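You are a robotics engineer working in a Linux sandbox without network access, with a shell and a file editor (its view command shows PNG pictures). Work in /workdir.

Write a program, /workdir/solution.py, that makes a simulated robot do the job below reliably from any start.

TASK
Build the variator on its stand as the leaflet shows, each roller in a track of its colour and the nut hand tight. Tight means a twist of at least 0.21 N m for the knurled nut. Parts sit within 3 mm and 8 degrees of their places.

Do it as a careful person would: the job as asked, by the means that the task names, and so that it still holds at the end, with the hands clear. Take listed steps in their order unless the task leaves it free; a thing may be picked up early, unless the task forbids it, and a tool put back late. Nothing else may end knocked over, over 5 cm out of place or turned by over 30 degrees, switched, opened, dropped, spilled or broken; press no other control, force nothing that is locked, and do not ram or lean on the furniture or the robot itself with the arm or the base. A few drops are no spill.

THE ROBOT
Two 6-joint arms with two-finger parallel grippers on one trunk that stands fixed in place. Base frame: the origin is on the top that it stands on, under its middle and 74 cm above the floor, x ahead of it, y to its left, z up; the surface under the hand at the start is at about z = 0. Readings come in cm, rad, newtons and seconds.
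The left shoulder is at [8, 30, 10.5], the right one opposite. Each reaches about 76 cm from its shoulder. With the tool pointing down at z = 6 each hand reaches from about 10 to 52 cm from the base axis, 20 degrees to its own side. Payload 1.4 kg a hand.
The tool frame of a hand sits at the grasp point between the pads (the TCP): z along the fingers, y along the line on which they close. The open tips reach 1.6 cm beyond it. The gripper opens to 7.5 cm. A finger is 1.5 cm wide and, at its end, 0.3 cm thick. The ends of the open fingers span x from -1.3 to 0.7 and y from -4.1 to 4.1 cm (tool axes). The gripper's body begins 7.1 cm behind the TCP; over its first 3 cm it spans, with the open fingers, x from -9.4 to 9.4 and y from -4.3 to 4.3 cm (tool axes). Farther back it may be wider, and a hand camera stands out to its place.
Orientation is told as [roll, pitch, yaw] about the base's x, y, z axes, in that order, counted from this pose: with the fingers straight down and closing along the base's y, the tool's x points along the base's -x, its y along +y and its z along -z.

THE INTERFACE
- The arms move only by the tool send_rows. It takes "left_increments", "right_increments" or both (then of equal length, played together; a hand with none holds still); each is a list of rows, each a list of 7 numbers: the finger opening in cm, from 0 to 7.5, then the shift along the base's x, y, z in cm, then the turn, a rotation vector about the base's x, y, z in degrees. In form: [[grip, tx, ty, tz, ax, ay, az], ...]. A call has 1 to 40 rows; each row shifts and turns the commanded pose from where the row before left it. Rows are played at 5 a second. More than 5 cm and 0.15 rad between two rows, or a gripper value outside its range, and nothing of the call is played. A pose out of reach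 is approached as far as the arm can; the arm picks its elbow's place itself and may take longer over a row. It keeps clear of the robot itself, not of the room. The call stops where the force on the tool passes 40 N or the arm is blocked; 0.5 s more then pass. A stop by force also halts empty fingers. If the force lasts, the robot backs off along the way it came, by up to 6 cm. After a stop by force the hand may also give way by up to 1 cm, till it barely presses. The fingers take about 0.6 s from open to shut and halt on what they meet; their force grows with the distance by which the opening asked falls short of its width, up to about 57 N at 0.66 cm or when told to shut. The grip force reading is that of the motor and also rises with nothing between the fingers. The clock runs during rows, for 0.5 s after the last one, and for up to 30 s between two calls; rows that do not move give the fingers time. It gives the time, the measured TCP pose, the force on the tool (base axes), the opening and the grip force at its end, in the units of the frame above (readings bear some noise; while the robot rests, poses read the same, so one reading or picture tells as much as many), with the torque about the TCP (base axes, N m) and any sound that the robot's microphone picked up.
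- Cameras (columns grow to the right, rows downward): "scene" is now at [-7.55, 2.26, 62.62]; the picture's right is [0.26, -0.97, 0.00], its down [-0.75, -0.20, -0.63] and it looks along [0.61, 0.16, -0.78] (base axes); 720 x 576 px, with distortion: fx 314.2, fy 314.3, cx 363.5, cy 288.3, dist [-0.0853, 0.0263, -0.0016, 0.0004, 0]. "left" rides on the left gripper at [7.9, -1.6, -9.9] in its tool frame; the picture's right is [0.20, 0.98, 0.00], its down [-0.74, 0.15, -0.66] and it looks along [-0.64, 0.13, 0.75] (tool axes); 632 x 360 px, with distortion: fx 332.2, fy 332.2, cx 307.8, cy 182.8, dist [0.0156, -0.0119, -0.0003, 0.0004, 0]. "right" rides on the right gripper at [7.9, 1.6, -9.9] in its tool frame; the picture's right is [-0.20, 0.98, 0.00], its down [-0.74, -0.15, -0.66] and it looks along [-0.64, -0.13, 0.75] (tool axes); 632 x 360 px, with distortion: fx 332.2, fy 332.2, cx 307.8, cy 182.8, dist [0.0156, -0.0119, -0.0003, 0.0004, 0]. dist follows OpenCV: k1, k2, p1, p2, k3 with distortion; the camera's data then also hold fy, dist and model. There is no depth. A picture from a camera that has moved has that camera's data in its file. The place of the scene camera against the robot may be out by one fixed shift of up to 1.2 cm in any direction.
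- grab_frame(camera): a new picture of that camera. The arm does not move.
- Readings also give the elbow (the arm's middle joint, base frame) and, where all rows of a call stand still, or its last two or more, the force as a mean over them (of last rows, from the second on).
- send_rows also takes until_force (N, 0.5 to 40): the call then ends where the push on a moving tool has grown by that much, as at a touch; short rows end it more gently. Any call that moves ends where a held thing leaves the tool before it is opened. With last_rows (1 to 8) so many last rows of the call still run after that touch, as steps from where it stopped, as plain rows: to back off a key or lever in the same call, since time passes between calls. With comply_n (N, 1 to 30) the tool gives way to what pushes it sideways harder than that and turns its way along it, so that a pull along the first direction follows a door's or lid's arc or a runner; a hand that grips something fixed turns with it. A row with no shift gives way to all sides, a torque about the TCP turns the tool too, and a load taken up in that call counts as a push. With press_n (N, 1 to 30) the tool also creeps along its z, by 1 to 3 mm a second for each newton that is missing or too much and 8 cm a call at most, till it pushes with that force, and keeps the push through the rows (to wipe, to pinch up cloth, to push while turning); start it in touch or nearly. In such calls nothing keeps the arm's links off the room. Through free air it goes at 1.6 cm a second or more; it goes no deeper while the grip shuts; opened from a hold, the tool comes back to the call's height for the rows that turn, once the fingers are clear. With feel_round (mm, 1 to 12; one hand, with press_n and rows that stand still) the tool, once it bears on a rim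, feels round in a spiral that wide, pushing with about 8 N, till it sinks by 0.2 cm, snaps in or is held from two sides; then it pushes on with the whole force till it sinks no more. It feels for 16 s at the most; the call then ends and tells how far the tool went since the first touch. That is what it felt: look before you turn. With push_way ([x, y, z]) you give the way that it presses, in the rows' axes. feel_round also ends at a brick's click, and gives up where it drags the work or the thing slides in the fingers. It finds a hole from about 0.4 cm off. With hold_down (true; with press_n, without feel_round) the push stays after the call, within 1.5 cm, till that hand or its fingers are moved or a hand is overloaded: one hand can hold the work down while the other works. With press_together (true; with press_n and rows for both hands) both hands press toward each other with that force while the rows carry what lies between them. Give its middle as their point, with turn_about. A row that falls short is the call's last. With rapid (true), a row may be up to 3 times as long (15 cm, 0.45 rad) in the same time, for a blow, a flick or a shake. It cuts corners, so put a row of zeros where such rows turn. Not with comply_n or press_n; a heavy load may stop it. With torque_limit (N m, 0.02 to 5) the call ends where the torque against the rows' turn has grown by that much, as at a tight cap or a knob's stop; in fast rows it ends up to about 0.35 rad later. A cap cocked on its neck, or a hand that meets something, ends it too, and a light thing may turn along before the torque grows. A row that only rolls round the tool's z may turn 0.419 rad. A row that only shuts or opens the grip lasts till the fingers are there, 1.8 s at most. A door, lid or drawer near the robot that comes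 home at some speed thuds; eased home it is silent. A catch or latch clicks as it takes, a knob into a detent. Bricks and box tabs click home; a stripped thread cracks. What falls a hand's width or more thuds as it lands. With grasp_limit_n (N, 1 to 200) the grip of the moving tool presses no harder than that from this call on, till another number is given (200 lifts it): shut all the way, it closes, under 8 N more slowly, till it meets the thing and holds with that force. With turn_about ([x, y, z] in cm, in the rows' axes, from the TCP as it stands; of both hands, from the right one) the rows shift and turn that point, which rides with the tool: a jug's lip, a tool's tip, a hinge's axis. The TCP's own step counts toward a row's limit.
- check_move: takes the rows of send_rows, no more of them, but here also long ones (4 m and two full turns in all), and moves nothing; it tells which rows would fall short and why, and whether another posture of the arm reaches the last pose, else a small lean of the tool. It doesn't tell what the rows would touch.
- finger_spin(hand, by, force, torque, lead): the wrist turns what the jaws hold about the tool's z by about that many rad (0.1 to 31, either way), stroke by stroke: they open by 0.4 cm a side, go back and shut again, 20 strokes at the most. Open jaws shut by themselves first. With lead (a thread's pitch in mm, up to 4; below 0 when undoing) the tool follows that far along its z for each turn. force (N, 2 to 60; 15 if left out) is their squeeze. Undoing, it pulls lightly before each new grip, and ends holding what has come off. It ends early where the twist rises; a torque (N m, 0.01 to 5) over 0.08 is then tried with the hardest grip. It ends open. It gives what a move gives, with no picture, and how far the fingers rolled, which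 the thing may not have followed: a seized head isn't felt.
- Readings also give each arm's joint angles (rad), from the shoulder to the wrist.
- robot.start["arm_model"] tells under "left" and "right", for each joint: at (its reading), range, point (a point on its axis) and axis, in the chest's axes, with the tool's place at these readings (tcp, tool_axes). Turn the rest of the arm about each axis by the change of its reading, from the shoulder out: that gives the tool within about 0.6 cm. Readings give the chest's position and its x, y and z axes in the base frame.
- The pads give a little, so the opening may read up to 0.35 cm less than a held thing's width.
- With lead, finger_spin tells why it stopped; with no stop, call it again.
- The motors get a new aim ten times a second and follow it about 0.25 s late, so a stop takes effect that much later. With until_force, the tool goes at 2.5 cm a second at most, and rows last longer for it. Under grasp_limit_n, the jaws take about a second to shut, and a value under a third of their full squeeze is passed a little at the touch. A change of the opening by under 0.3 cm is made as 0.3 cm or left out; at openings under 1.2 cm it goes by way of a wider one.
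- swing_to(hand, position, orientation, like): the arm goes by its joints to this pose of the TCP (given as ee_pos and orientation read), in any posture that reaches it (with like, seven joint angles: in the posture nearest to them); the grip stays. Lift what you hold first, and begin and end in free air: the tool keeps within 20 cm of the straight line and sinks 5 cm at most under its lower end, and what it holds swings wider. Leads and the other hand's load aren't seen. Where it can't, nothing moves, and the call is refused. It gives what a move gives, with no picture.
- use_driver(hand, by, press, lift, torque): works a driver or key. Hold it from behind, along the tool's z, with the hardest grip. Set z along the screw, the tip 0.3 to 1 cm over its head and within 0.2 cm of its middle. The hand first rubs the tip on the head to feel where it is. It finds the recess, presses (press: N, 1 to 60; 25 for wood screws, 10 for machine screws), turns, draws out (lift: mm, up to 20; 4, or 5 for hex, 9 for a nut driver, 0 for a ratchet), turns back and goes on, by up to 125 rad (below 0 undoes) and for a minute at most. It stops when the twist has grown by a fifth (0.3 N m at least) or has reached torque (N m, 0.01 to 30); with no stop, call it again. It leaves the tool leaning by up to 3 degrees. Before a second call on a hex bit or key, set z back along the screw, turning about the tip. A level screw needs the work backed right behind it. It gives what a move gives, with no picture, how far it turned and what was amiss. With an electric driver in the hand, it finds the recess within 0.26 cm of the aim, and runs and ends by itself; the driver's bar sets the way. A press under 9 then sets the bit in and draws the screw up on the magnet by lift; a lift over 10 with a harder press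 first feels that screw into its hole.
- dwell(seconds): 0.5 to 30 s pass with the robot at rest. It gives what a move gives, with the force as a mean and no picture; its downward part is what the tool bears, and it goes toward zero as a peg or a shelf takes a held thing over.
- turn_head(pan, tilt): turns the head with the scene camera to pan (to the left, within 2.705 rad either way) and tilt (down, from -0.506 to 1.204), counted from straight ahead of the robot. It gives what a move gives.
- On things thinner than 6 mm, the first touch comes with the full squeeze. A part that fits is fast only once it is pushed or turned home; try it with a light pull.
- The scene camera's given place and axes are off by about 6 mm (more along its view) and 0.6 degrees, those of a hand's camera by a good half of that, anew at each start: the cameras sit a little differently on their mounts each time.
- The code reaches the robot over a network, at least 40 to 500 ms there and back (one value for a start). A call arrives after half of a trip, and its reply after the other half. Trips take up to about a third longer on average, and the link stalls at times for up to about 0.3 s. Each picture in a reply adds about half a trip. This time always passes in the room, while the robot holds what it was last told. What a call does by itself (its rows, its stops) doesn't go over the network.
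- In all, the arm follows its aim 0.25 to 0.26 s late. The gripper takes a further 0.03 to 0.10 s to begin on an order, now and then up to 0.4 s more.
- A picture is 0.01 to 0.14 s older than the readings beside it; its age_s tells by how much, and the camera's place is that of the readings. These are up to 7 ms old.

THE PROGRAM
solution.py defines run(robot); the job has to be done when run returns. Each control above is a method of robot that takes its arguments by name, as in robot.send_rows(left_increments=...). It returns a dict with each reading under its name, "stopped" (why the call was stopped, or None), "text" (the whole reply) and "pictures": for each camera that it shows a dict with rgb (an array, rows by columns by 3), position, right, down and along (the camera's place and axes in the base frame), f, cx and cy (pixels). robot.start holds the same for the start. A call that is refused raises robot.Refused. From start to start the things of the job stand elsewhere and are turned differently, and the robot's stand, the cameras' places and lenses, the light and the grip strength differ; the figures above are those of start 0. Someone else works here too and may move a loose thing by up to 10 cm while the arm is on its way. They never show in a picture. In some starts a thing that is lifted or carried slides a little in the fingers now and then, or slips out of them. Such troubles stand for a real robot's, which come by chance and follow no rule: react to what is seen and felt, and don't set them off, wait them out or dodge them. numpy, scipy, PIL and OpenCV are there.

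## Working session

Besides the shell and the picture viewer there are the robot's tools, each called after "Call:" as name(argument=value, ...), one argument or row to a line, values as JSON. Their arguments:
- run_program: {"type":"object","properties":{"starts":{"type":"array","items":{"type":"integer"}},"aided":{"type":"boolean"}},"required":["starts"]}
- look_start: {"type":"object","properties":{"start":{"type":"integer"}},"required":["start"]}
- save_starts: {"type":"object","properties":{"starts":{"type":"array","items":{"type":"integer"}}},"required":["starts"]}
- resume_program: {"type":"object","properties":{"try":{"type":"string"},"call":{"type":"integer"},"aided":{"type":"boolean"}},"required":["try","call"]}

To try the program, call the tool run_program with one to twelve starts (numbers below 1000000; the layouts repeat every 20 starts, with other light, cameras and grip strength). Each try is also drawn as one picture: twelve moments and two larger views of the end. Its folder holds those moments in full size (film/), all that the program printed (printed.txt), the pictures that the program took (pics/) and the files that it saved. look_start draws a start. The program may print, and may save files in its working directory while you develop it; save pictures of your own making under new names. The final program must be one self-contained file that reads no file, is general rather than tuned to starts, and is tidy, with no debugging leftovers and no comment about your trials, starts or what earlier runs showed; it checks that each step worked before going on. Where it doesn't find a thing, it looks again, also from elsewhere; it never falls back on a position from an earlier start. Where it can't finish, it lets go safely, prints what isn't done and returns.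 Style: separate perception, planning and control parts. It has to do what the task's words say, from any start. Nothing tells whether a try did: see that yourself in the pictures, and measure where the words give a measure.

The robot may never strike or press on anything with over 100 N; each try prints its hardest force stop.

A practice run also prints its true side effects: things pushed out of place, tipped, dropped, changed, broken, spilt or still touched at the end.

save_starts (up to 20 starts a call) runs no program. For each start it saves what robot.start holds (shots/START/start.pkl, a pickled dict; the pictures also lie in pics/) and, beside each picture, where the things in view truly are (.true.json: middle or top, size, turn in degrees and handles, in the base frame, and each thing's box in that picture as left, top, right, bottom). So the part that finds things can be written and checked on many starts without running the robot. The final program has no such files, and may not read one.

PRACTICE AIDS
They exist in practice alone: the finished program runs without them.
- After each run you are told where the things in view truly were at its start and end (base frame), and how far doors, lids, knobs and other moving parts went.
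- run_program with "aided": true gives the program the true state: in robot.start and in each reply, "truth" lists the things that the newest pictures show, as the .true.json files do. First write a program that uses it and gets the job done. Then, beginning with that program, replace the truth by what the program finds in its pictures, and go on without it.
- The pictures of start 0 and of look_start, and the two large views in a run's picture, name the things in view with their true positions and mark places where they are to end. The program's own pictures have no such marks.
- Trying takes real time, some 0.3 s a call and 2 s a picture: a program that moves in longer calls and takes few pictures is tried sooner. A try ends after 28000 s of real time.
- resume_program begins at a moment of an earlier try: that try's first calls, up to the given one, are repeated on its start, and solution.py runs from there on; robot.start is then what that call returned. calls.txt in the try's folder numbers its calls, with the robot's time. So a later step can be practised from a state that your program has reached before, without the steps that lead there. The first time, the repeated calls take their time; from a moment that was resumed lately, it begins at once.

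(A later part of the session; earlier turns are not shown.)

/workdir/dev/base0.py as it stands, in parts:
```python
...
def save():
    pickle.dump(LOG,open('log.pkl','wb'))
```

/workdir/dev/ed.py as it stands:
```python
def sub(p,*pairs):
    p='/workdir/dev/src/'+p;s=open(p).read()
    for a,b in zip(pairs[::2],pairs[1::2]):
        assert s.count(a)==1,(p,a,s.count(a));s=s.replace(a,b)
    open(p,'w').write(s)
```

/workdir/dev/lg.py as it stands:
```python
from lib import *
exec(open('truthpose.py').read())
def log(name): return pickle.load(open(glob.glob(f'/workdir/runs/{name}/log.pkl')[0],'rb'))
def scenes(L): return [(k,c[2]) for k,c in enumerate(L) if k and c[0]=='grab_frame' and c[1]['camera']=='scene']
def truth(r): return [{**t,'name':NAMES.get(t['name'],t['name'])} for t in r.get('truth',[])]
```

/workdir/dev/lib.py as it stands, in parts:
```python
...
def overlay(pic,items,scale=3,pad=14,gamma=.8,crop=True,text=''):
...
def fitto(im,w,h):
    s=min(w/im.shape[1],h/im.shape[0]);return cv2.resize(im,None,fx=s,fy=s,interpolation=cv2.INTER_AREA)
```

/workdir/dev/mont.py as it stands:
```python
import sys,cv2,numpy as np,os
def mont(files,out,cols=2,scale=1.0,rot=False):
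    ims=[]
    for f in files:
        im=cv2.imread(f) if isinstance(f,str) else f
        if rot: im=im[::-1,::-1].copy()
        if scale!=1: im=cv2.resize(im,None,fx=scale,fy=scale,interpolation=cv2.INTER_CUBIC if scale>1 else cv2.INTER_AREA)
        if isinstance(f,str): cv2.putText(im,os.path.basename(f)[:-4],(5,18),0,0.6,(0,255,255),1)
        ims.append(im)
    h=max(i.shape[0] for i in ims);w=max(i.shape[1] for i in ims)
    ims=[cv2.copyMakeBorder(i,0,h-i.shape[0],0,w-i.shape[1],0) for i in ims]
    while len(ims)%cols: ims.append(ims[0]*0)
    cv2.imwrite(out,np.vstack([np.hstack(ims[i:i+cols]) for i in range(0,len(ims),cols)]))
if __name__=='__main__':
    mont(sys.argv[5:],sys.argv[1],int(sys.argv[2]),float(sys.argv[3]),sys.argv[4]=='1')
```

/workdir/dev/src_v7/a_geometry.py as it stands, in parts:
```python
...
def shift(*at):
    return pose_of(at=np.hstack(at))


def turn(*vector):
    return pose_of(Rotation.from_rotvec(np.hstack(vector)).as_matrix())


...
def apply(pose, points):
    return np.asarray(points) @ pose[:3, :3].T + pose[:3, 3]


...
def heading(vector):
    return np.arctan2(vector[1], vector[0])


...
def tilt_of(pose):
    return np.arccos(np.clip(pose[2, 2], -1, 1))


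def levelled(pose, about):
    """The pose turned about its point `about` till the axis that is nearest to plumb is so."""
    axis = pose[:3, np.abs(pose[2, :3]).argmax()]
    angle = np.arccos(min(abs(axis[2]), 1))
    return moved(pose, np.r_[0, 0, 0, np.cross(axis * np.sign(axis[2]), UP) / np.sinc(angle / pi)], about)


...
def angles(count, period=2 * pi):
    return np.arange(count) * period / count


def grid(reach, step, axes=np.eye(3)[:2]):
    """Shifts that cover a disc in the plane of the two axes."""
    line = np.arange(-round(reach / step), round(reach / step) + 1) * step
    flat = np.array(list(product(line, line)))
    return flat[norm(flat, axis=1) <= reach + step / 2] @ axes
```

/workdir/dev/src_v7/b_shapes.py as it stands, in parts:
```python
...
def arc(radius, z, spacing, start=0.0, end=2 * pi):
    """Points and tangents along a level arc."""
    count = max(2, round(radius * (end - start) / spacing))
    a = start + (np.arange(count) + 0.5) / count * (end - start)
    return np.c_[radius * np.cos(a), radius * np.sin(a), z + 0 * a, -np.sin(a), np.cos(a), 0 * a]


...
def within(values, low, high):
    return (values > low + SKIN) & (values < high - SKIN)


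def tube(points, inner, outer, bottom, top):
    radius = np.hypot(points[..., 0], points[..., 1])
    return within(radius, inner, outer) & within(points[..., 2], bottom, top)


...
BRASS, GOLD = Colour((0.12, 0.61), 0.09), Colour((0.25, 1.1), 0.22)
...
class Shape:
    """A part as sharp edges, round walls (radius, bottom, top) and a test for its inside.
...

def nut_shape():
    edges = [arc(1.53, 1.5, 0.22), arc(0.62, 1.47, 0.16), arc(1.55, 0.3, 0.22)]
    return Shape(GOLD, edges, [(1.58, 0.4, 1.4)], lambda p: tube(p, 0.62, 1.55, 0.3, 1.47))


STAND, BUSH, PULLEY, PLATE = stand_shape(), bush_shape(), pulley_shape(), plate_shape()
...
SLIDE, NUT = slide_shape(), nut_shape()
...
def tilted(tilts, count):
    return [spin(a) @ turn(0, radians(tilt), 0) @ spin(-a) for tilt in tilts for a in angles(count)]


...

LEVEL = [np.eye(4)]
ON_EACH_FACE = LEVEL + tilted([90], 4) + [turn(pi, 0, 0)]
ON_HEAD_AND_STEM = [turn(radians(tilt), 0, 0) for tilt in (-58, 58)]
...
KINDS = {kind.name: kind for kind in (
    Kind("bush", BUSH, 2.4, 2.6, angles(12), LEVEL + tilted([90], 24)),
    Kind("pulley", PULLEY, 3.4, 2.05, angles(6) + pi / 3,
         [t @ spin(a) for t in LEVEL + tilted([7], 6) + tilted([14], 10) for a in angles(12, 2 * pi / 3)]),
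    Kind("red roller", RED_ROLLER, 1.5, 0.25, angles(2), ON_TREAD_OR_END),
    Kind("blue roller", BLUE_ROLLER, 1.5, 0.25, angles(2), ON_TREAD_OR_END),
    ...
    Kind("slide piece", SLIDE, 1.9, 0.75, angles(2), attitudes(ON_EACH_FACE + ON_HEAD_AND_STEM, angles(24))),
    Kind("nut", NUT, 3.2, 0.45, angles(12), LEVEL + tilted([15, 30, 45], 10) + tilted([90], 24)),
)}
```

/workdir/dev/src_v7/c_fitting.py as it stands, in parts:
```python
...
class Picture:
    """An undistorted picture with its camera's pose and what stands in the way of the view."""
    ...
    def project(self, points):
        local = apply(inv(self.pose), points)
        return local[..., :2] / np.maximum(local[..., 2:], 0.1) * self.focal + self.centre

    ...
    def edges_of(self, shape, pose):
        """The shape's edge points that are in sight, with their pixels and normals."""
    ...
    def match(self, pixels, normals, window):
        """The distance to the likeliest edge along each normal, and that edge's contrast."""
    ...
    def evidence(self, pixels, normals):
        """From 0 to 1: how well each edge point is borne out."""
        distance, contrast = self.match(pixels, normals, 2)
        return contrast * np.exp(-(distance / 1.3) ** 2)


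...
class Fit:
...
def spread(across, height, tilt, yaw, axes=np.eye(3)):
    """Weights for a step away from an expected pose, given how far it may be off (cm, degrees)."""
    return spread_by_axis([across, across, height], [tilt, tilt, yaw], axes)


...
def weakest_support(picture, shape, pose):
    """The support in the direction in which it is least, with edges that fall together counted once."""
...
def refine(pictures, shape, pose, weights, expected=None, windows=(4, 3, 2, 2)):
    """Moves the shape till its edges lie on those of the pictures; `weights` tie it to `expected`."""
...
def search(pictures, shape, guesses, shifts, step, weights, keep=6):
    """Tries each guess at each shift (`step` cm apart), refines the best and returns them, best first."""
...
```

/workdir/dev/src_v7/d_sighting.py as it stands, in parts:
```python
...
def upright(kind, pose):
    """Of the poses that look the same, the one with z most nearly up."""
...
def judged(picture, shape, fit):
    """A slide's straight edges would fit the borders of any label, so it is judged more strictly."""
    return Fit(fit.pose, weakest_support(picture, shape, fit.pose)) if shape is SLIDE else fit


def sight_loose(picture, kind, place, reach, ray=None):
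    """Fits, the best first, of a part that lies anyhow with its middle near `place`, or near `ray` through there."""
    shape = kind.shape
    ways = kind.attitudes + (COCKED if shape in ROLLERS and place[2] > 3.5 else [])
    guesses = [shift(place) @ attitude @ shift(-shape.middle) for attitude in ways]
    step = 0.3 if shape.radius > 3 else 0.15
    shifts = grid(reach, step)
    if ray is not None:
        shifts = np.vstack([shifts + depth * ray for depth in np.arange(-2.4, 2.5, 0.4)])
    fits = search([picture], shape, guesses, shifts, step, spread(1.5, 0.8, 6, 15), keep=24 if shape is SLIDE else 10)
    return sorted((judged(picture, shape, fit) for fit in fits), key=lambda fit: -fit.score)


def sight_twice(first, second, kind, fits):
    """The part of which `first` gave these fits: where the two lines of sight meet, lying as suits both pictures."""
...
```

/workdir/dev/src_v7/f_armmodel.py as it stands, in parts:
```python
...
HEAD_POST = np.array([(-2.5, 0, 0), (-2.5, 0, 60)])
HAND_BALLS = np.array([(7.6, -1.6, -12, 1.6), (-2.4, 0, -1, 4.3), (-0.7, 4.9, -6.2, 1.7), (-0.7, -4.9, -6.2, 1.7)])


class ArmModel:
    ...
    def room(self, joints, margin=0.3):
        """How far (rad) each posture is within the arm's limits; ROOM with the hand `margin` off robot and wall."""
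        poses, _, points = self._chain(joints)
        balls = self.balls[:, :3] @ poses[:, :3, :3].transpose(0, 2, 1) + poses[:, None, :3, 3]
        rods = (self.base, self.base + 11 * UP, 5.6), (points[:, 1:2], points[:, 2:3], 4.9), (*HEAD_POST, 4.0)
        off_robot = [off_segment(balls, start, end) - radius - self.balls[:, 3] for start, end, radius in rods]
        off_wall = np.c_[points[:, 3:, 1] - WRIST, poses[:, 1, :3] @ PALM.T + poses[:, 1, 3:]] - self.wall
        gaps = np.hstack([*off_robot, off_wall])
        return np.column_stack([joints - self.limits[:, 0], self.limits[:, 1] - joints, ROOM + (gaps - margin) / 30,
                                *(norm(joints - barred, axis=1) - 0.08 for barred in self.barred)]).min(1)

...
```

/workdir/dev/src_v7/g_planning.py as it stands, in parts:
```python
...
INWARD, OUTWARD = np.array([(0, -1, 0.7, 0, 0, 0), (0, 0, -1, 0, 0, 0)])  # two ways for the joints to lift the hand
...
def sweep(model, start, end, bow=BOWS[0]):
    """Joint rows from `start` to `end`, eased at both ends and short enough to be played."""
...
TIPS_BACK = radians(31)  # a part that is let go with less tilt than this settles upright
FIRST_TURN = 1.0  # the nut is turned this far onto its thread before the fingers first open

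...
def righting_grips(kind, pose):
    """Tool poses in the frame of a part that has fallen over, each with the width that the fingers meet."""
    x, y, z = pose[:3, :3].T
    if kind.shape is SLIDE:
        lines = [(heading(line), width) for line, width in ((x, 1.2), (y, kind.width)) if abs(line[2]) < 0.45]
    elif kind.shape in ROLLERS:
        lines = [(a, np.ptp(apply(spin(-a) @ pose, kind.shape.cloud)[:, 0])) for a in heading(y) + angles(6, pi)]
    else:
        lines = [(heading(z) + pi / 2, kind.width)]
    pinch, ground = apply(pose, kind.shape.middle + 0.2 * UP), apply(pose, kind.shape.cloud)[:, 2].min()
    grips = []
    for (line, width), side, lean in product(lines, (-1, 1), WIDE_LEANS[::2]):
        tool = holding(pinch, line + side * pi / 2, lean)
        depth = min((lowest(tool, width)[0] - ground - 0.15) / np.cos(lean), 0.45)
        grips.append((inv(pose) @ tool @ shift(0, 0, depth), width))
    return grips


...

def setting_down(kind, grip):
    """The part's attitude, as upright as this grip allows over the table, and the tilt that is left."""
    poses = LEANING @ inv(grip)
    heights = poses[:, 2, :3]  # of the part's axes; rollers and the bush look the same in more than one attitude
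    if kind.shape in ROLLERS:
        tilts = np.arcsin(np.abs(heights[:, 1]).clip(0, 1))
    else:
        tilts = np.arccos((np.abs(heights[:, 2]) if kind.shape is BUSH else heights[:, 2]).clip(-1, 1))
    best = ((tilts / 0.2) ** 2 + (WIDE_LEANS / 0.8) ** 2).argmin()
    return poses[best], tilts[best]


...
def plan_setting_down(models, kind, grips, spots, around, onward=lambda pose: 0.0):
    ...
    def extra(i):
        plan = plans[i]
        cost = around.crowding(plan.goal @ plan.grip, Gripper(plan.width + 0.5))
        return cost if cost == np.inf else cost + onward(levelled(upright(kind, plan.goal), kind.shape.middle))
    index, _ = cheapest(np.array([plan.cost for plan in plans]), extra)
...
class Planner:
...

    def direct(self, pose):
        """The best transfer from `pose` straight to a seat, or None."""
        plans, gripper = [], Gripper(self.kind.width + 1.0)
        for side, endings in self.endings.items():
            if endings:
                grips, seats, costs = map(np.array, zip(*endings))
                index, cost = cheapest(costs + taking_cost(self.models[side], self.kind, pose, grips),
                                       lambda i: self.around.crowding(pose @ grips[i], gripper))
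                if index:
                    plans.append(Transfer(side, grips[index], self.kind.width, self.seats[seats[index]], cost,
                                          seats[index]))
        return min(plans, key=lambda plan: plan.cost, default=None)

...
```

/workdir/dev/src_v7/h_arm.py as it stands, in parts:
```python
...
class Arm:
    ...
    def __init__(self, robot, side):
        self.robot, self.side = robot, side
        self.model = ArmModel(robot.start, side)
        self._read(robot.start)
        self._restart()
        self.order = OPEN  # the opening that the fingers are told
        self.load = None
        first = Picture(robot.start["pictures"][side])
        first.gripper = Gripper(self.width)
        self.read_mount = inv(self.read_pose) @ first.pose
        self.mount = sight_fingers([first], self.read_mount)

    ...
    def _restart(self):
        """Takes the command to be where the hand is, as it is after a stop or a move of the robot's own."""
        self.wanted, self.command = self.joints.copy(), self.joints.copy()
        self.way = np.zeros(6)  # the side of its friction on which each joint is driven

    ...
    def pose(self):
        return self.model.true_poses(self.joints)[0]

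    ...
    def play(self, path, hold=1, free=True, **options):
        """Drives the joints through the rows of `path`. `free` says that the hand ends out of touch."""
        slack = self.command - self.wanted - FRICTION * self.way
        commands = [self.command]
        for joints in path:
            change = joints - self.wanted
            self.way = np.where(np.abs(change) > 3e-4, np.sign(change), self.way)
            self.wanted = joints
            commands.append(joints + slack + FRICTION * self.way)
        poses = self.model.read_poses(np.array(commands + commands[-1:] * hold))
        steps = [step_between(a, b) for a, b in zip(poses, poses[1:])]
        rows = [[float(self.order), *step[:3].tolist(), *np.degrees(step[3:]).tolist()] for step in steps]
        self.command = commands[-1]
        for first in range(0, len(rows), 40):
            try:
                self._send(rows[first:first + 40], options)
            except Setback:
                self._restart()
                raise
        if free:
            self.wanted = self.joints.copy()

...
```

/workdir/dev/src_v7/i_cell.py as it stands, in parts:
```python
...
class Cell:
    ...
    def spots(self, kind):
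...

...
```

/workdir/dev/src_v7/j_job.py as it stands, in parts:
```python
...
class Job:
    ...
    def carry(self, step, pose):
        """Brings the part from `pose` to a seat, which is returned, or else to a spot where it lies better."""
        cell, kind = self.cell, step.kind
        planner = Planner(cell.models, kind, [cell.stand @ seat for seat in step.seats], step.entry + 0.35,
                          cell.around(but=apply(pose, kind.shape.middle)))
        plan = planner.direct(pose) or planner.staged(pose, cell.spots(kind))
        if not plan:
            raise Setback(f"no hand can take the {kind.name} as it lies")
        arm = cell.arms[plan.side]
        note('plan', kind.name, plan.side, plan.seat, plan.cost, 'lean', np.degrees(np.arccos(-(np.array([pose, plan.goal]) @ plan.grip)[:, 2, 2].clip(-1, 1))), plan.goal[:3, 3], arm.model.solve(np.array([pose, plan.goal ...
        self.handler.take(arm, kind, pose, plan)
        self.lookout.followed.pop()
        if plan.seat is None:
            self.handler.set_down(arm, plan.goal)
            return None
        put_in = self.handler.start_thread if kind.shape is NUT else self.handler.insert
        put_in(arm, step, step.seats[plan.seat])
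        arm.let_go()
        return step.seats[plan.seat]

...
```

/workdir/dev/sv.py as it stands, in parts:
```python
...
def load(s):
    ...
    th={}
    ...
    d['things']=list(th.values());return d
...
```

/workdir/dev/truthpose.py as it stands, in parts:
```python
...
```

```bash
cd /workdir/dev; cat lib.py | head -40; cat w28.py; sed -n '/^\[559\]/,$p' ../runs/023_start108/notes.txt | grep -v register | cut -c1-170 | head -70
```

```text
import glob,pickle,os,time
for _f in sorted(glob.glob('/workdir/dev/src/*.py')): exec(compile(open(_f).read(),_f,'exec'))
from mont import mont
np.set_printoptions(precision=2,suppress=True,linewidth=200)
def overlay(pic,items,scale=3,pad=14,gamma=.8,crop=True,text=''):
    im=cv2.resize((255*(pic.rgb[...,::-1]/255.)**gamma).astype(np.uint8),None,fx=scale,fy=scale,interpolation=cv2.INTER_CUBIC);al=[]
    for (shape,pose),c in zip(items,[(255,0,255),(0,255,0),(255,255,0),(0,255,255)]*4):
        uv=pic.edges_of(shape,pose)[1];al.append(uv)
        for p in uv: cv2.circle(im,tuple(int(x) for x in np.round(((p+.5)*scale-.5)*16)),int(6*scale),c,-1,cv2.LINE_AA,4)
    al=np.vstack(al) if al else []
    if crop and len(al):
        lo=(np.maximum(al.min(0)-pad,0)*scale).astype(int);hi=((al.max(0)+pad)*scale).astype(int);im=im[lo[1]:hi[1],lo[0]:hi[0]]
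    im=im[::-1,::-1].copy();cv2.putText(im,text,(3,14),0,.5,(0,255,255),1,cv2.LINE_AA)
    return im
def fitto(im,w,h):
    s=min(w/im.shape[1],h/im.shape[0]);return cv2.resize(im,None,fx=s,fy=s,interpolation=cv2.INTER_AREA)
from lg import *
from multiprocessing import Pool
cv2.setNumThreads(1)
note=lambda *a,**k:None
D=pickle.load(open('../tmp/slides.pkl','rb'));kind=KINDS['slide piece']
for d in D: d['dist']=min([norm(np.array(t['centre'])-d['pos']) for t in d['truth']],default=99)
S=[d for i,d in enumerate(D) if d['dist']>=2.3 or d['score']<.56 or i%3==0]
def one(i):
    d=S[i];f=sight_loose(Picture(d['data']),kind,d['pos'],3.0)[0];return f.pose,f.score
if __name__=='__main__':
    t=time.time()
    with Pool(2) as P: R=P.map(one,range(len(S)))
    pickle.dump(R,open('../tmp/sl_res3.pkl','wb'));print(len(S),time.time()-t)
    G={'T':[],'Ftable':[],'Ftop':[],'Ttop':[]}
    for i,(d,(pose,s)) in enumerate(zip(S,R)):
        dist=min([norm(np.array(t['centre'])-apply(pose,SLIDE.middle)) for t in d['truth']],default=99)
        G[('T' if d['pos'][2]<4 else 'Ttop') if dist<2.8 else 'Ftable' if d['pos'][2]<4 else 'Ftop'].append((s,i))
    for k,v in G.items(): print(k,len(v),np.percentile([x[0] for x in v],[0,5,10,25,50,75,90,95,100]).round(2))
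    ims=[]
    for s,i in sorted(G['T'])[:10]+sorted(G['Ftable'])[::-1][:10]+sorted(G['Ftop'])[::-1][:5]:
        ims.append(fitto(overlay(Picture(S[i]['data']),[(SLIDE,R[i][0])],scale=4,pad=14,text='%d %.2f t%d'%(i,s,np.degrees(tilt_of(R[i][0])))),220,180))
    mont(ims,'../tmp/m.png',5)
[559]    STOPPED send_rows stopped in row 5 (right hand): the held thing left the tool; the commanded pose is now the measured one
[559]    EXTRA send_rows {'stopped in row 5 (right hand)': 'the held thing left the tool; the commanded pose is now the measured one'}
[559] SETBACK the right arm stopped: stopped in row 5 (right hand): the held thing left the tool; the commanded pose is now the measured one
[564] survey 0.62 0.62 [-0.1   0.01 -0.01]
[566]   first nut 0.31 [27.42 -4.58  7.41] 12.0 #198 col 0.85
[566]   first nut 0.15 [27.38 -4.26  7.18] 15.13 #199 col 0.68
[568]   first nut 0.25 [27.22 -4.63  7.55] 11.85 #200 col 0.76
[568]   first nut 0.25 [27.21 -4.41  7.38] 14.96 #201 col 0.68
[570]   first nut 0.65 [ 12.7  -22.49   1.14] 23.21 #202 col 1.00
[572]   twice nut 0.58 [ 12.74 -22.51   0.97] 24.42 -9.29 #203 col 1.00
[572] plan nut right None 5.64 lean [30.21 28.  ] [ 27.03 -18.02   0.67] [1.13 0.11 2.33 1.17 1.82 0.44 0.2  0.44 1.88 1.21 1.27 0.67]
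[574]   hover 0.54 [-0.24  0.02  0.03 -0.11 -0.44  0.1 ] #204 col 1.00
[578]   at grip [-0.15  0.09  0.38  0.3   0.67  0.02]
[579]   shut 0.0 [-0.26 -0.68  0.96 -2.41  1.27  0.46]
[579] SETBACK the fingers missed the nut
[584] survey 0.62 0.62 [-0.11 -0.01  0.01]
[586]   first nut 0.33 [27.39 -4.54  7.49] 12.4 #205 col 0.87
[586]   first nut 0.19 [27.06 -6.65 11.68] 44.98 #206 col 0.48
[588]   first nut 0.28 [27.46 -4.57  6.93] 3.0 #207 col 0.71
[588]   first nut 0.27 [27.29 -4.47  7.35] 15.6 #208 col 0.74
[590]   first nut 0.63 [ 13.53 -23.42   1.12] 20.36 #209 col 1.00
[592]   twice nut 0.57 [ 13.62 -23.42   0.89] 15.93 -11.97 #210 col 1.00
[592] SETBACK no hand can take the nut as it lies
[594] survey 0.62 0.62 [-0.11 -0.01  0.01]
[596]   first nut 0.33 [27.37 -3.96  6.96] 14.61 #211 col 1.00
[596]   first nut 0.17 [28.45 -0.36  7.93] 46.43 #212 col 0.32
[598]   first nut 0.32 [27.77 -4.47  6.69] 12.52 #213 col 1.00
[598]   first nut 0.26 [27.12 -4.54  7.62] 12.79 #214 col 0.71
[600]   first nut 0.66 [ 13.55 -23.34   1.19] 22.11 #215 col 1.00
[602]   twice nut 0.57 [ 13.61 -23.42   0.9 ] 15.32 -15.72 #216 col 1.00
[604]   first nut 0.47 [ 13.81 -23.13   1.68] 26.5 #217 col 1.00
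[606]   twice nut 0.59 [ 13.64 -23.36   1.16] 18.01 -5.71 #218 col 1.00
[606]   first nut 0.11 [ 20.85 -28.14   1.33] 52.32 #219 col 0.32
[608]   first nut 0.55 [ 13.42 -23.03   0.96] 11.77 #220 col 1.00
[610]   twice nut 0.58 [ 13.62 -23.25   0.67] 11.53 -1.38 #221 col 1.00
[610]   first nut 0.05 [11.95 -8.49  1.43] 46.93 #222 col 0.32
[612]   first nut 0.13 [ 24.89 -10.19   1.22] 15.32 #223 col 0.46
[614]   first nut 0.19 [ 20.87 -39.92   1.5 ] 91.47 #224 col 0.33
[616]   first nut 0.06 [  9.11 -40.95   1.66] 88.97 #225 col 0.32
[618]   first nut 0.06 [ 38.16 -25.59   1.63] 46.54 #226 col 0.32
[620]   first nut 0.11 [33.67 -8.12  1.57] 87.27 #227 col 0.34
[622]   first nut 0.09 [ 21.36 -54.75   1.36] 90.01 #228 col 0.32
[624]   first nut 0.06 [ 37.01 -41.4    1.24] 51.96 #229 col 0.32
[627]   first nut 0.19 [21.04  9.56  1.23] 90.64 #230 col 0.32
[629]   first nut 0.07 [12.66  8.68  1.43] 91.77 #231 col 0.32
[631]   first nut 0.17 [36.65  8.37  1.48] 56.28 #232 col 0.32
[633]   first nut 0.09 [20.67 24.27  1.82] 46.6 #233 col 0.32
[635]   first nut 0.08 [33.04 26.49  1.56] 87.63 #234 col 0.33
[637]   first nut 0.08 [23.59 41.16  1.57] 92.09 #235 col 0.32
[639]   first nut 0.06 [10.42 46.28  1.49] 85.27 #236 col 0.32
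[641]   first nut 0.12 [33.99 45.14  1.32] 86.39 #237 col 0.32
[643]   first nut 0.11 [22.08 54.36  1.31] 41.63 #238 col 0.32
[643] SETBACK no hand can take the nut as it lies
[645] survey 0.62 0.62 [-0.06 -0.04 -0.02]
[647]   first nut 0.3 [27.29 -4.7   7.72] 11.42 #239 col 0.81
[647]   first nut 0.16 [27.05 -5.43  9.87] 13.59 #240 col 0.45
[649]   first nut 0.33 [27.71 -4.43  6.8 ] 14.2 #241 col 1.00
[651]   twice nut 0.29 [27.35 -4.44  7.28] 13.35 1.11 #242 col 1.00
[651]   first nut 0.29 [27.15 -4.48  7.53] 13.25 #243 col 0.77
[653]   first nut 0.63 [ 13.55 -23.35   1.17] 22.68 #244 col 1.00
[655]   twice nut 0.57 [ 13.61 -23.42   0.92] 19.37 -2.55 #245 col 1.00
[657]   first nut 0.64 [ 13.64 -23.3    1.53] 18.08 #246 col 1.00
[659]   twice nut 0.6 [ 13.63 -23.38   1.14] 17.01 -5.42 #247 col 1.00
[659]   first nut 0.11 [ 20.85 -28.16   1.35] 51.6 #248 col 0.32
[661]   first nut 0.56 [ 13.41 -23.04   0.99] 12.0 #249 col 1.00
[663]   twice nut 0.59 [ 13.62 -23.24   0.71] 13.33 -10.24 #250 col 1.00
[663]   first nut 0.05 [11.72 -8.37  1.47] 46.57 #251 col 0.32
[665]   first nut 0.14 [ 24.99 -10.17   1.25] 15.82 #252 col 0.50
[667]   first nut 0.19 [ 20.87 -39.82   1.68] 91.6 #253 col 0.33
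[669]   first nut 0.05 [  8.94 -41.15   1.31] 87.35 #254 col 0.32
```

```bash
cd /workdir/dev; cat > y8.py <<'EOF'
from lg import *
L=log('023_start108');ims=[]
for k in (570,572,574,590,592,604,606,608):
    n,kw,r=L[k];p=Picture(r['pictures'][kw['camera']]);t=[t for t in truth(r) if t['name']=='nut'][0]
    c=p.project(np.array(t['centre']));a=np.array(c,int)
    pad=np.pad(p.rgb,((80,80),(80,80),(0,0)));im=pad[a[1]+20:a[1]+140,a[0]+20:a[0]+140][::-1,::-1,::-1]
    ims.append(cv2.resize(im,None,fx=3,fy=3,interpolation=cv2.INTER_CUBIC));print(k,t)
mont(ims,'../tmp/m.png',4)
EOF
python y8.py | cut -c1-250
```

```text
570 {'name': 'nut', 'centre': [12.9, -22.2, 0.8], 'size': [3.2, 3.2, 1.5], 'yaw': -22.0, 'tilt': 180, 'foot_top_z': [0.0, 1.5]}
572 {'name': 'nut', 'centre': [12.9, -22.2, 0.8], 'size': [3.2, 3.2, 1.5], 'yaw': -22.0, 'tilt': 180, 'foot_top_z': [0.0, 1.5]}
574 {'name': 'nut', 'centre': [12.9, -22.2, 0.8], 'size': [3.2, 3.2, 1.5], 'yaw': -22.0, 'tilt': 180, 'foot_top_z': [0.0, 1.5]}
590 {'name': 'nut', 'centre': [13.8, -23.0, 0.8], 'size': [3.2, 3.2, 1.5], 'yaw': 27.0, 'tilt': 180, 'foot_top_z': [0.0, 1.5]}
592 {'name': 'nut', 'centre': [13.8, -23.0, 0.8], 'size': [3.2, 3.2, 1.5], 'yaw': 27.0, 'tilt': 180, 'foot_top_z': [0.0, 1.5]}
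604 {'name': 'nut', 'centre': [13.8, -23.0, 0.8], 'size': [3.2, 3.2, 1.5], 'yaw': 27.0, 'tilt': 180, 'foot_top_z': [0.0, 1.5]}
606 {'name': 'nut', 'centre': [13.8, -23.0, 0.8], 'size': [3.2, 3.2, 1.5], 'yaw': 27.0, 'tilt': 180, 'foot_top_z': [0.0, 1.5]}
608 {'name': 'nut', 'centre': [13.8, -23.0, 0.8], 'size': [3.2, 3.2, 1.5], 'yaw': 27.0, 'tilt': 180, 'foot_top_z': [0.0, 1.5]}
```

View /workdir/tmp/m.png

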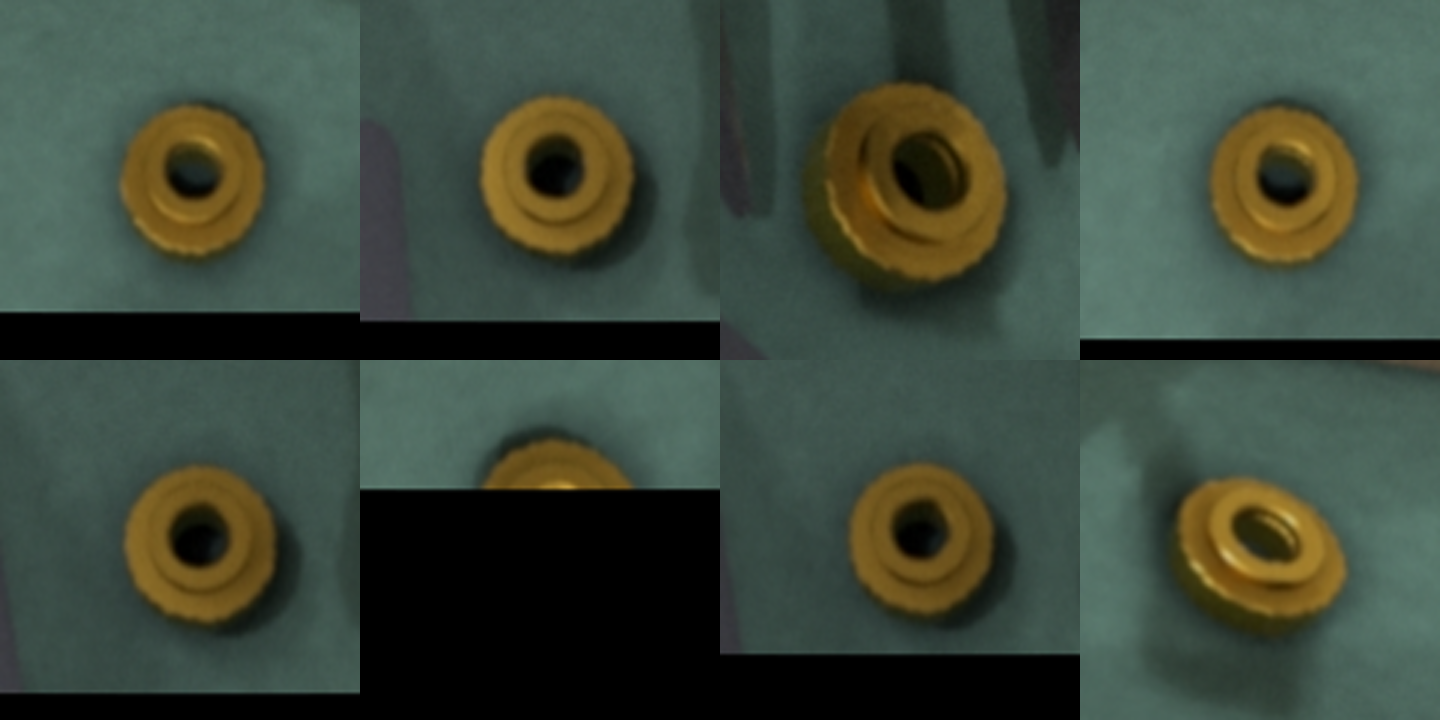

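```bash
cd /workdir/dev; cat > y9.py <<'EOF'
from lg import *
L=log('023_start108');P=[]
for k in (570,572,574,590,592,606,608,700):
    n,kw,r=L[k]
    if n!='grab_frame': continue
    t=[t for t in truth(r) if t['name']=='nut'][0];P.append((Picture(r['pictures'][kw['camera']]),np.array(t['centre'])))
def mk(h,rc,rb):
    edges=[arc(1.53,1.5,.22),arc(.62,1.47,.16),arc(rb,h,.22),arc(rc,0,.2),arc(.62,.03,.16)]
    return Shape(GOLD,edges,[(1.58,h+.1,1.4)],lambda p:tube(p,.62,1.55,h,1.47)|tube(p,.62,rc,0,1))
up=turn(pi,0,0)@shift(0,0,-.75)
s0=mk(.4,1.0,1.55);poses=[search([p],s0,[shift(c)@up],grid(3,.15),.15,spread(1.5,.8,3,15))[0].pose for p,c in P]
for h in(.3,.4,.5,.6):
    for rc in(.92,1.0,1.08):
        s=mk(h,rc,1.55);F=[refine([p],s,q,spread(1.5,.8,3,15)) for (p,c),q in zip(P,poses)]
        print(h,rc,np.mean([f.score for f in F]).round(3),np.array([np.degrees(tilt_of(f.pose)) for f in F]).round(0))
s=mk(.45,1.0,1.55)
mont([fitto(overlay(p,[(s,refine([p],s,q,spread(1.5,.8,3,15)).pose)],scale=5),360,360) for (p,c),q in zip(P,poses)],'../tmp/m.png',4)
EOF
python y9.py
```

```text
0.3 0.92 0.526 [178. 178. 180. 169. 178. 177. 174. 178.]
0.3 1.0 0.556 [178. 179. 179. 172. 178. 178. 174. 178.]
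0.3 1.08 0.538 [179. 178. 180. 170. 177. 177. 177. 177.]
0.4 0.92 0.527 [178. 179. 178. 170. 178. 177. 175. 177.]
0.4 1.0 0.563 [178. 180. 178. 172. 179. 179. 175. 178.]
0.4 1.08 0.541 [178. 179. 178. 173. 176. 177. 176. 177.]
0.5 0.92 0.54 [178. 179. 178. 170. 177. 176. 177. 175.]
0.5 1.0 0.567 [178. 179. 178. 172. 179. 179. 176. 178.]
0.5 1.08 0.549 [178. 179. 178. 174. 176. 176. 176. 177.]
0.6 0.92 0.541 [179. 175. 177. 170. 177. 173. 177. 175.]
0.6 1.0 0.557 [179. 179. 177. 172. 179. 179. 177. 177.]
0.6 1.08 0.544 [179. 178. 177. 173. 175. 174. 177. 177.]
```

View /workdir/tmp/m.png

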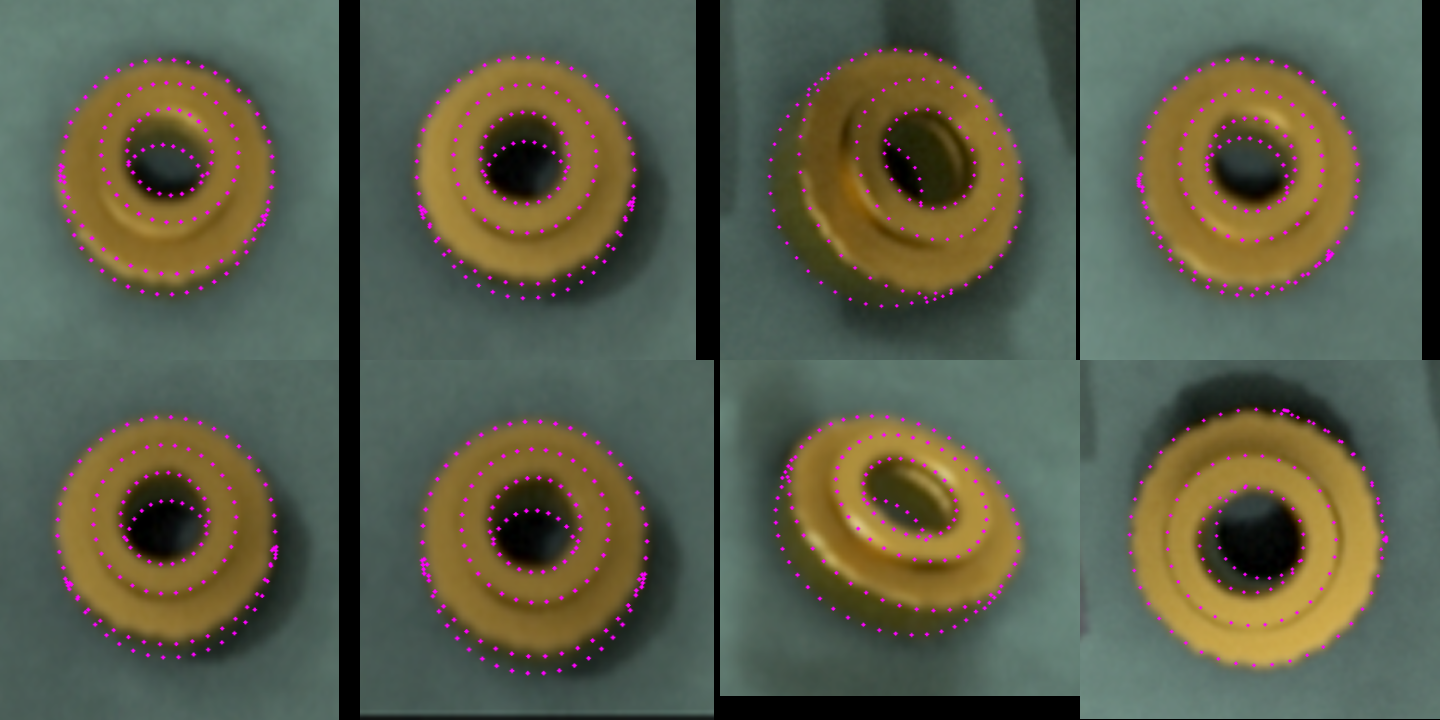

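```bash
cd /workdir/dev; cat > z1.py <<'EOF'
from lg import *
import re
D=[]
for f in sorted(glob.glob('/workdir/runs/02[0-3]*/notes.txt')):
    ks=[(int(m[1]),m[2],float(m[3]),np.array(m[4].split(),float)) for l in open(f) if (m:=re.match(r'\[(\d+)\]   (first|twice) nut ([\d.]+) \[(.*?)\]',l)) and float(m[3])>.4]
    if not ks: continue
    L=log(f.split('/')[-2])
    for k,w,s,pos in ks:
        n,kw,r=L[k];T=[t for t in truth(r) if t['name']=='nut']
        if T: D.append(dict(run=f.split('/')[-2],k=k,w=w,s=s,pos=pos,t=T[0],data=r['pictures'][kw['camera']]))
pickle.dump(D,open('../tmp/nuts.pkl','wb'));print(len(D),sum(d['t']['tilt']>150 for d in D),sorted(d['t']['tilt'] for d in D if 5<d['t']['tilt']<150))
EOF
python z1.py
cat > z2.py <<'EOF'
from lg import *
from multiprocessing import Pool
cv2.setNumThreads(1)
D=pickle.load(open('../tmp/nuts.pkl','rb'))
def mk(h=.45,rc=1.0,rb=1.55):
    edges=[arc(1.53,1.5,.22),arc(.62,1.47,.16),arc(rb,h,.22),arc(rc,0,.2),arc(.62,.03,.16)]
    return Shape(GOLD,edges,[(1.58,h+.1,1.4)],lambda p:tube(p,.62,1.55,h,1.47)|tube(p,.62,rc,0,1))
N=mk();RING=Shape(GOLD,[arc(1.0,0,.1)],[],lambda p:tube(p,.62,1.55,-.1,1.5)&False|(p[...,2]>99),face=np.zeros((3,3)))
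def one(i):
    d=D[i];p=Picture(d['data']);out=[]
    for ways in (LEVEL+tilted([15,30,45],10),[t@turn(pi,0,0) for t in LEVEL+tilted([15,30],10)]):
        f=search([p],N,[shift(d['pos'])@a@shift(-N.middle) for a in ways],grid(3,.15),.15,spread(1.5,.8,6,15),keep=5)[0];out+=[f.score,np.degrees(tilt_of(f.pose))]
    _,px,nm=p.edges_of(RING,f.pose);e=p.evidence(px,nm) if len(px) else np.zeros(1)
    o=search([p],NUT,[shift(d['pos'])@a@shift(-NUT.middle) for a in LEVEL+tilted([15,30,45],10)],grid(3,.15),.15,spread(1.5,.8,6,15),keep=5)[0]
    return out+[e.mean(),np.percentile(e,70),o.score,np.degrees(tilt_of(o.pose))]
if __name__=='__main__':
    with Pool(2) as P: R=np.array(P.map(one,range(len(D))))
    T=np.array([d['t']['tilt'] for d in D]);np.save('../tmp/nutres.npy',R)
    print('flipped');print(R[T>150])
    print('upright');print(np.percentile(R[T<5],[0,5,50,95,100],axis=0));print('diff',np.percentile((R[:,2]-R[:,0])[T<5],[50,90,97,100]))
    print('other');print(np.c_[T,R][(T>=5)&(T<=150)])
EOF
timeout 550 python z2.py
```

```text
140 22 [13, 13, 13, 13, 13, 13, 13, 13, 13, 13, 13, 13, 13, 13, 43, 43, 43, 43, 43, 43, 43, 43, 43, 43, 43, 43, 43, 43]
flipped
[[  0.61  16.49   0.56 178.03   0.27   0.37   0.65  16.53]
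 [  0.58  22.15   0.56 179.43   0.44   0.61   0.62  16.08]
 [  0.62  11.91   0.58 172.39   0.51   0.62   0.64  22.33]
 [  0.6   23.49   0.54 163.3    0.38   0.55   0.63  16.11]
 [  0.59  13.79   0.56 171.94   0.41   0.53   0.62  13.5 ]
 [  0.6   16.26   0.54 179.84   0.48   0.67   0.63  15.34]
 [  0.64  18.25   0.58 159.23   0.26   0.29   0.54  26.55]
 [  0.59  17.82   0.54 163.26   0.4    0.58   0.61  17.43]
 [  0.55   3.78   0.57 173.93   0.44   0.65   0.55  11.23]
 [  0.61  21.67   0.56 164.22   0.43   0.59   0.63  15.36]
 [  0.59  11.72   0.56 171.33   0.48   0.56   0.62  22.4 ]
 [  0.6   17.6    0.54 165.37   0.42   0.55   0.61  16.79]
 [  0.66  18.65   0.6  159.13   0.29   0.33   0.61  18.04]
 [  0.6   23.1    0.55 166.27   0.44   0.59   0.63  15.58]
 [  0.52   5.21   0.56 174.84   0.41   0.65   0.56  11.35]
 [  0.61  21.22   0.56 165.1    0.38   0.5    0.63  14.9 ]
 [  0.59  10.69   0.59 172.38   0.5    0.65   0.61  12.74]
 [  0.6   23.26   0.55 163.89   0.36   0.53   0.63  15.98]
 [  0.65  18.47   0.62 160.05   0.33   0.43   0.61  18.48]
 [  0.61  22.07   0.56 179.     0.48   0.62   0.63  15.6 ]
 [  0.52   3.63   0.56 175.88   0.35   0.53   0.57  10.82]
 [  0.61  21.82   0.55 162.09   0.38   0.55   0.63  15.06]]
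upright
[[  0.42   0.54   0.36 143.73   0.03   0.01   0.36   1.14]
 [  0.58   1.29   0.43 161.93   0.04   0.04   0.57   2.02]
 [  0.65   3.63   0.48 173.86   0.13   0.15   0.63   5.56]
 [  0.69   7.82   0.51 179.05   0.25   0.34   0.67  10.5 ]
 [  0.69  27.26   0.54 179.53   0.41   0.52   0.68  16.71]]
diff [-0.17 -0.13 -0.11 -0.06]
other
[[ 13.     0.59  36.19   0.48 153.27   0.09   0.12   0.59  28.03]
 [ 13.     0.59  13.12   0.43 166.7    0.05   0.01   0.64  13.41]
 [ 43.     0.63  41.73   0.47 144.24   0.1    0.13   0.62  39.94]
 [ 43.     0.69  42.49   0.48 146.17   0.04   0.05   0.7   38.47]
 [ 43.     0.64  43.7    0.47 162.09   0.26   0.39   0.63  41.69]
 [ 43.     0.68  42.67   0.47 151.7    0.17   0.27   0.69  38.05]
 [ 43.     0.64  43.96   0.46 149.43   0.27   0.37   0.63  41.36]
 [ 43.     0.66  42.71   0.49 151.55   0.18   0.31   0.7   40.7 ]
 [ 43.     0.59  44.     0.45 160.56   0.12   0.15   0.6   23.45]
 [ 43.     0.64  41.18   0.45 146.22   0.06   0.08   0.66  39.97]
 [ 43.     0.63  41.68   0.47 143.46   0.06   0.07   0.6   29.05]
 [ 43.     0.62  41.74   0.46 146.01   0.03   0.04   0.64  39.76]
 [ 43.     0.64  43.41   0.47 159.26   0.1    0.14   0.62  24.17]
 [ 43.     0.62  41.82   0.47 148.33   0.04   0.07   0.65  39.44]
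 [ 43.     0.63  40.54   0.46 151.74   0.08   0.1    0.61  28.42]
 [ 43.     0.6   40.66   0.48 150.15   0.05   0.07   0.61  38.38]
 [ 13.     0.66  29.38   0.53 157.37   0.04   0.06   0.65  25.91]
 [ 13.     0.72  12.88   0.49 169.99   0.06   0.07   0.73  13.84]
 [ 13.     0.67  22.49   0.54 158.27   0.06   0.07   0.64  26.24]
 [ 13.     0.71  13.55   0.5  159.19   0.03   0.02   0.73  14.02]
 [ 13.     0.66  29.51   0.54 160.7    0.05   0.07   0.68  21.71]
 [ 13.     0.7   13.76   0.51 159.57   0.05   0.06   0.72  14.27]
 [ 13.     0.62  23.13   0.51 161.72   0.05   0.06   0.63  16.81]
 [ 13.     0.7   13.5    0.51 159.02   0.04   0.03   0.73  10.89]
 [ 13.     0.66  26.84   0.53 153.63   0.05   0.08   0.66  23.85]
 [ 13.     0.7   13.76   0.5  157.71   0.04   0.04   0.71  13.8 ]
 [ 13.     0.56  18.83   0.52 166.88   0.04   0.06   0.63  18.12]
 [ 13.     0.71  13.41   0.5  166.51   0.04   0.03   0.72  13.4 ]]
```

```bash
cd /workdir/dev; cat ed.py; cat > e9.py <<'EOF'
from ed import sub
sub('b_shapes.py','''def nut_shape():
    edges = [arc(1.53, 1.5, 0.22), arc(0.62, 1.47, 0.16), arc(1.55, 0.3, 0.22)]
    return Shape(GOLD, edges, [(1.58, 0.4, 1.4)], lambda p: tube(p, 0.62, 1.55, 0.3, 1.47))
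''','''def nut_shape():
    """A knurled disc on a narrower collar."""
    edges = [arc(1.53, 1.5, 0.22), arc(0.62, 1.47, 0.16), arc(1.55, 0.45, 0.22), arc(1, 0, 0.2), arc(0.62, 0.03, 0.16)]
    return Shape(GOLD, edges, [(1.58, 0.55, 1.4)], lambda p: tube(p, 0.62, 1.55, 0.45, 1.47) | tube(p, 0.62, 1, 0, 1))
''','''LEVEL + tilted([15, 30, 45], 10) + tilted([90], 24)),''','''LEVEL + tilted([15, 30, 45, 160], 10) + tilted([90], 24) + OVERTURNED),''',
'''LEVEL = [np.eye(4)]
ON_EACH_FACE = LEVEL + tilted([90], 4) + [turn(pi, 0, 0)]''','''LEVEL, OVERTURNED = [np.eye(4)], [turn(pi, 0, 0)]
ON_EACH_FACE = LEVEL + tilted([90], 4) + OVERTURNED''')
sub('d_sighting.py','''    """A slide's straight edges would fit the borders of any label, so it is judged more strictly."""
    return Fit(fit.pose, weakest_support(picture, shape, fit.pose)) if shape is SLIDE else fit
''','''    """The fit with a score that suits the shape.

    A slide's straight edges would fit the borders of any label, so it is judged more strictly.
    Only the faint rim of its collar tells an overturned nut from a tilted one, so that rim counts for more.
    """
    if shape is SLIDE:
        return Fit(fit.pose, weakest_support(picture, shape, fit.pose))
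    if shape is NUT and fit.pose[2, 2] < -0.7 and fit.score > 0.3:
        points, pixels, normals = picture.edges_of(NUT, fit.pose)
        collar = within(norm(apply(inv(fit.pose), points)[:, :2], axis=1), 0.9, 1.1)
        return Fit(fit.pose, fit.score * (1 + 0.5 * picture.evidence(pixels, normals) @ collar / (collar.sum() + 2)))
    return fit
''','''    fits = search([picture], shape, guesses, shifts, step, spread(1.5, 0.8, 6, 15), keep=24 if shape is SLIDE else 10)
''','''    keep = 24 if shape in (SLIDE, NUT) else 10
    fits = search([picture], shape, guesses, shifts, step, spread(1.5, 0.8, 6, 15), keep)
''')
sub('f_armmodel.py','''HAND_BALLS = np.array([(7.6, -1.6, -12, 1.6), (-2.4, 0, -1, 4.3), (-0.7, 4.9, -6.2, 1.7), (-0.7, -4.9, -6.2, 1.7)])
''','''HAND_BALLS = np.array([(7.6, -1.6, -12, 1.6), (-2.4, 0, -1, 4.3), (-9.5, 0, -5.5, 6.0),
                       (-0.7, 4.9, -6.2, 1.7), (-0.7, -4.9, -6.2, 1.7)])
''','norm(joints - barred, axis=1) - 0.08','norm(joints - barred, axis=1) - 0.12')
sub('g_planning.py','''    else:
        lines = [(heading(z) + pi / 2, kind.width)]
''','''    else:
        lines = [(a, kind.width) for a in heading(z) + pi / 2 + angles(6 if z[2] < -0.95 else 1, pi)]
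''','''    def direct(self, pose):
''','''    def transfer(self, pose, spots):
        """The next transfer for the part at `pose`, or None. It goes by way of a spot if that is much easier."""
        direct = self.direct(pose)
        if direct and direct.cost < EASY:
            return direct
        staged = self.staged(pose, spots)
        if direct and staged:
            onward = self.direct(settled(self.kind, staged.goal))
            return staged if onward and staged.cost + onward.cost + 0.5 < direct.cost else direct
        return direct or staged

    def direct(self, pose):
''','onward(levelled(upright(kind, plan.goal), kind.shape.middle))','onward(settled(kind, plan.goal))',
'''def setting_down(kind, grip):''','''def settled(kind, pose):
    """How the part will lie once it is let go at this pose."""
    return levelled(upright(kind, pose), kind.shape.middle)


def setting_down(kind, grip):''',
'''FIRST_TURN = 1.0''','''EASY = 3.0  # a transfer that costs less than this strains no arm
FIRST_TURN = 1.0''')
sub('j_job.py','planner.direct(pose) or planner.staged(pose, cell.spots(kind))','planner.transfer(pose, cell.spots(kind))')
sub('h_arm.py','''        """Drives the joints through the rows of `path`. `free` says that the hand ends out of touch."""
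        slack =''','''        """Drives the joints through the rows of `path`. `free` says that the hand ends out of touch.

        A hand that has come too near the robot is taken away from it, so that it can go on from there.
        """
        try:
            self._drive(path, hold, options)
        except OutOfReach:
            if "robot's body" in self.reply["text"]:
                self._drive(sweep(self.model, self.joints, self.joints + 0.12 * OUTWARD), 1, {})
            raise
        if free:
            self.wanted = self.joints.copy()

    def _drive(self, path, hold, options):
        slack =''','''                self._restart()
                raise
        if free:
            self.wanted = self.joints.copy()
''','''                self._restart()
                raise
''')
EOF
python e9.py; python build.py
cat > z3.py <<'EOF'
from lg import *
from multiprocessing import Pool
cv2.setNumThreads(1)
D=pickle.load(open('../tmp/nuts.pkl','rb'));K=KINDS['nut']
pairs=[(a,b) for a,b in zip(D,D[1:]) if a['w']=='first' and b['w']=='twice' and a['run']==b['run']]
def one(i):
    a,b=pairs[i];p,q=Picture(a['data']),Picture(b['data']);fits=sight_loose(p,K,a['pos'],3.0)
    oth=[f.score for f in fits if (f.pose[2,2]<0)!=(fits[0].pose[2,2]<0)]+[0]
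    # shift the second picture so that it agrees with the calibrated sighting
    f2=sight_loose(q,K,b['pos'],3.0)[0];q.pose=shift(apply(fits[0].pose,NUT.middle)-apply(f2.pose,NUT.middle))@q.pose
    f=sight_twice(p,q,K,fits);return a['t']['tilt'],fits[0].score,oth[0],np.degrees(tilt_of(fits[0].pose)),f2.score,np.degrees(tilt_of(f2.pose)),f.score,np.degrees(tilt_of(f.pose))
if __name__=='__main__':
    with Pool(2) as P: R=np.array(P.map(one,range(len(pairs))))
    print(R[R[:,0]>5]);U=R[R[:,0]<=5];print(len(U));print(np.percentile(U,[0,50,90,100],axis=0));print(np.sort(U[:,1]-U[:,2])[:6])
EOF
timeout 570 python z3.py
```

```text
def sub(p,*pairs):
    p='/workdir/dev/src/'+p;s=open(p).read()
    for a,b in zip(pairs[::2],pairs[1::2]):
        assert s.count(a)==1,(p,a,s.count(a));s=s.replace(a,b)
    open(p,'w').write(s)
2237 lines
[[ 13.     0.59   0.49  36.58   0.61  10.69   0.55  13.96]
 [ 43.     0.63   0.52  41.73   0.69  42.49   0.66  43.2 ]
 [ 43.     0.64   0.51  43.7    0.68  42.67   0.66  42.99]
 [ 43.     0.64   0.5   43.96   0.66  42.71   0.66  42.23]
 [ 43.     0.61   0.5   40.72   0.64  40.28   0.63  41.41]
 [ 43.     0.64   0.48  43.27   0.62  41.74   0.63  41.99]
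 [ 43.     0.64   0.49  43.41   0.62  41.82   0.63  42.29]
 [ 43.     0.63   0.47  40.54   0.6   40.66   0.61  41.78]
 [180.     0.64   0.61 178.03   0.68 179.43   0.65 180.  ]
 [180.     0.72   0.62 172.39   0.63 163.53   0.68 180.  ]
 [180.     0.68   0.59 171.94   0.66 179.84   0.66 180.  ]
 [180.     0.65   0.64 160.63   0.65 178.84   0.63 180.  ]
 [180.     0.71   0.55 173.61   0.67 162.96   0.68 180.  ]
 [180.     0.69   0.59 171.33   0.65 179.09   0.66 173.84]
 [180.     0.69   0.66 160.53   0.68 164.59   0.64 180.  ]
 [180.     0.68   0.52 173.76   0.68 179.24   0.67 180.  ]
 [180.     0.73   0.59 172.38   0.65 179.82   0.69 180.  ]
 [180.     0.73   0.65 160.32   0.68 179.     0.65 180.  ]
 [180.     0.66   0.52 173.2    0.67 179.02   0.68 180.  ]
 [ 13.     0.66   0.53  25.55   0.72  12.72   0.68  16.26]
 [ 13.     0.67   0.54  22.49   0.71  13.55   0.69  16.79]
 [ 13.     0.67   0.53  20.71   0.71  14.75   0.68  16.22]
 [ 13.     0.63   0.    18.58   0.71  11.49   0.63  17.11]
 [ 13.     0.68   0.54  25.58   0.7   13.76   0.68  16.61]
 [ 13.     0.62   0.52  19.82   0.71  13.16   0.64  14.76]]
45
[[ 0.    0.58  0.    0.54  0.42  0.23  0.59  0.  ]
 [ 0.    0.64  0.49  3.85  0.65  3.04  0.65  0.  ]
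 [ 0.    0.67  0.53  7.2   0.69  6.69  0.68  4.65]
 [ 3.    0.7   0.56  8.08  0.71 27.26  0.69  7.54]]
[0.09 0.09 0.11 0.11 0.11 0.11]
```

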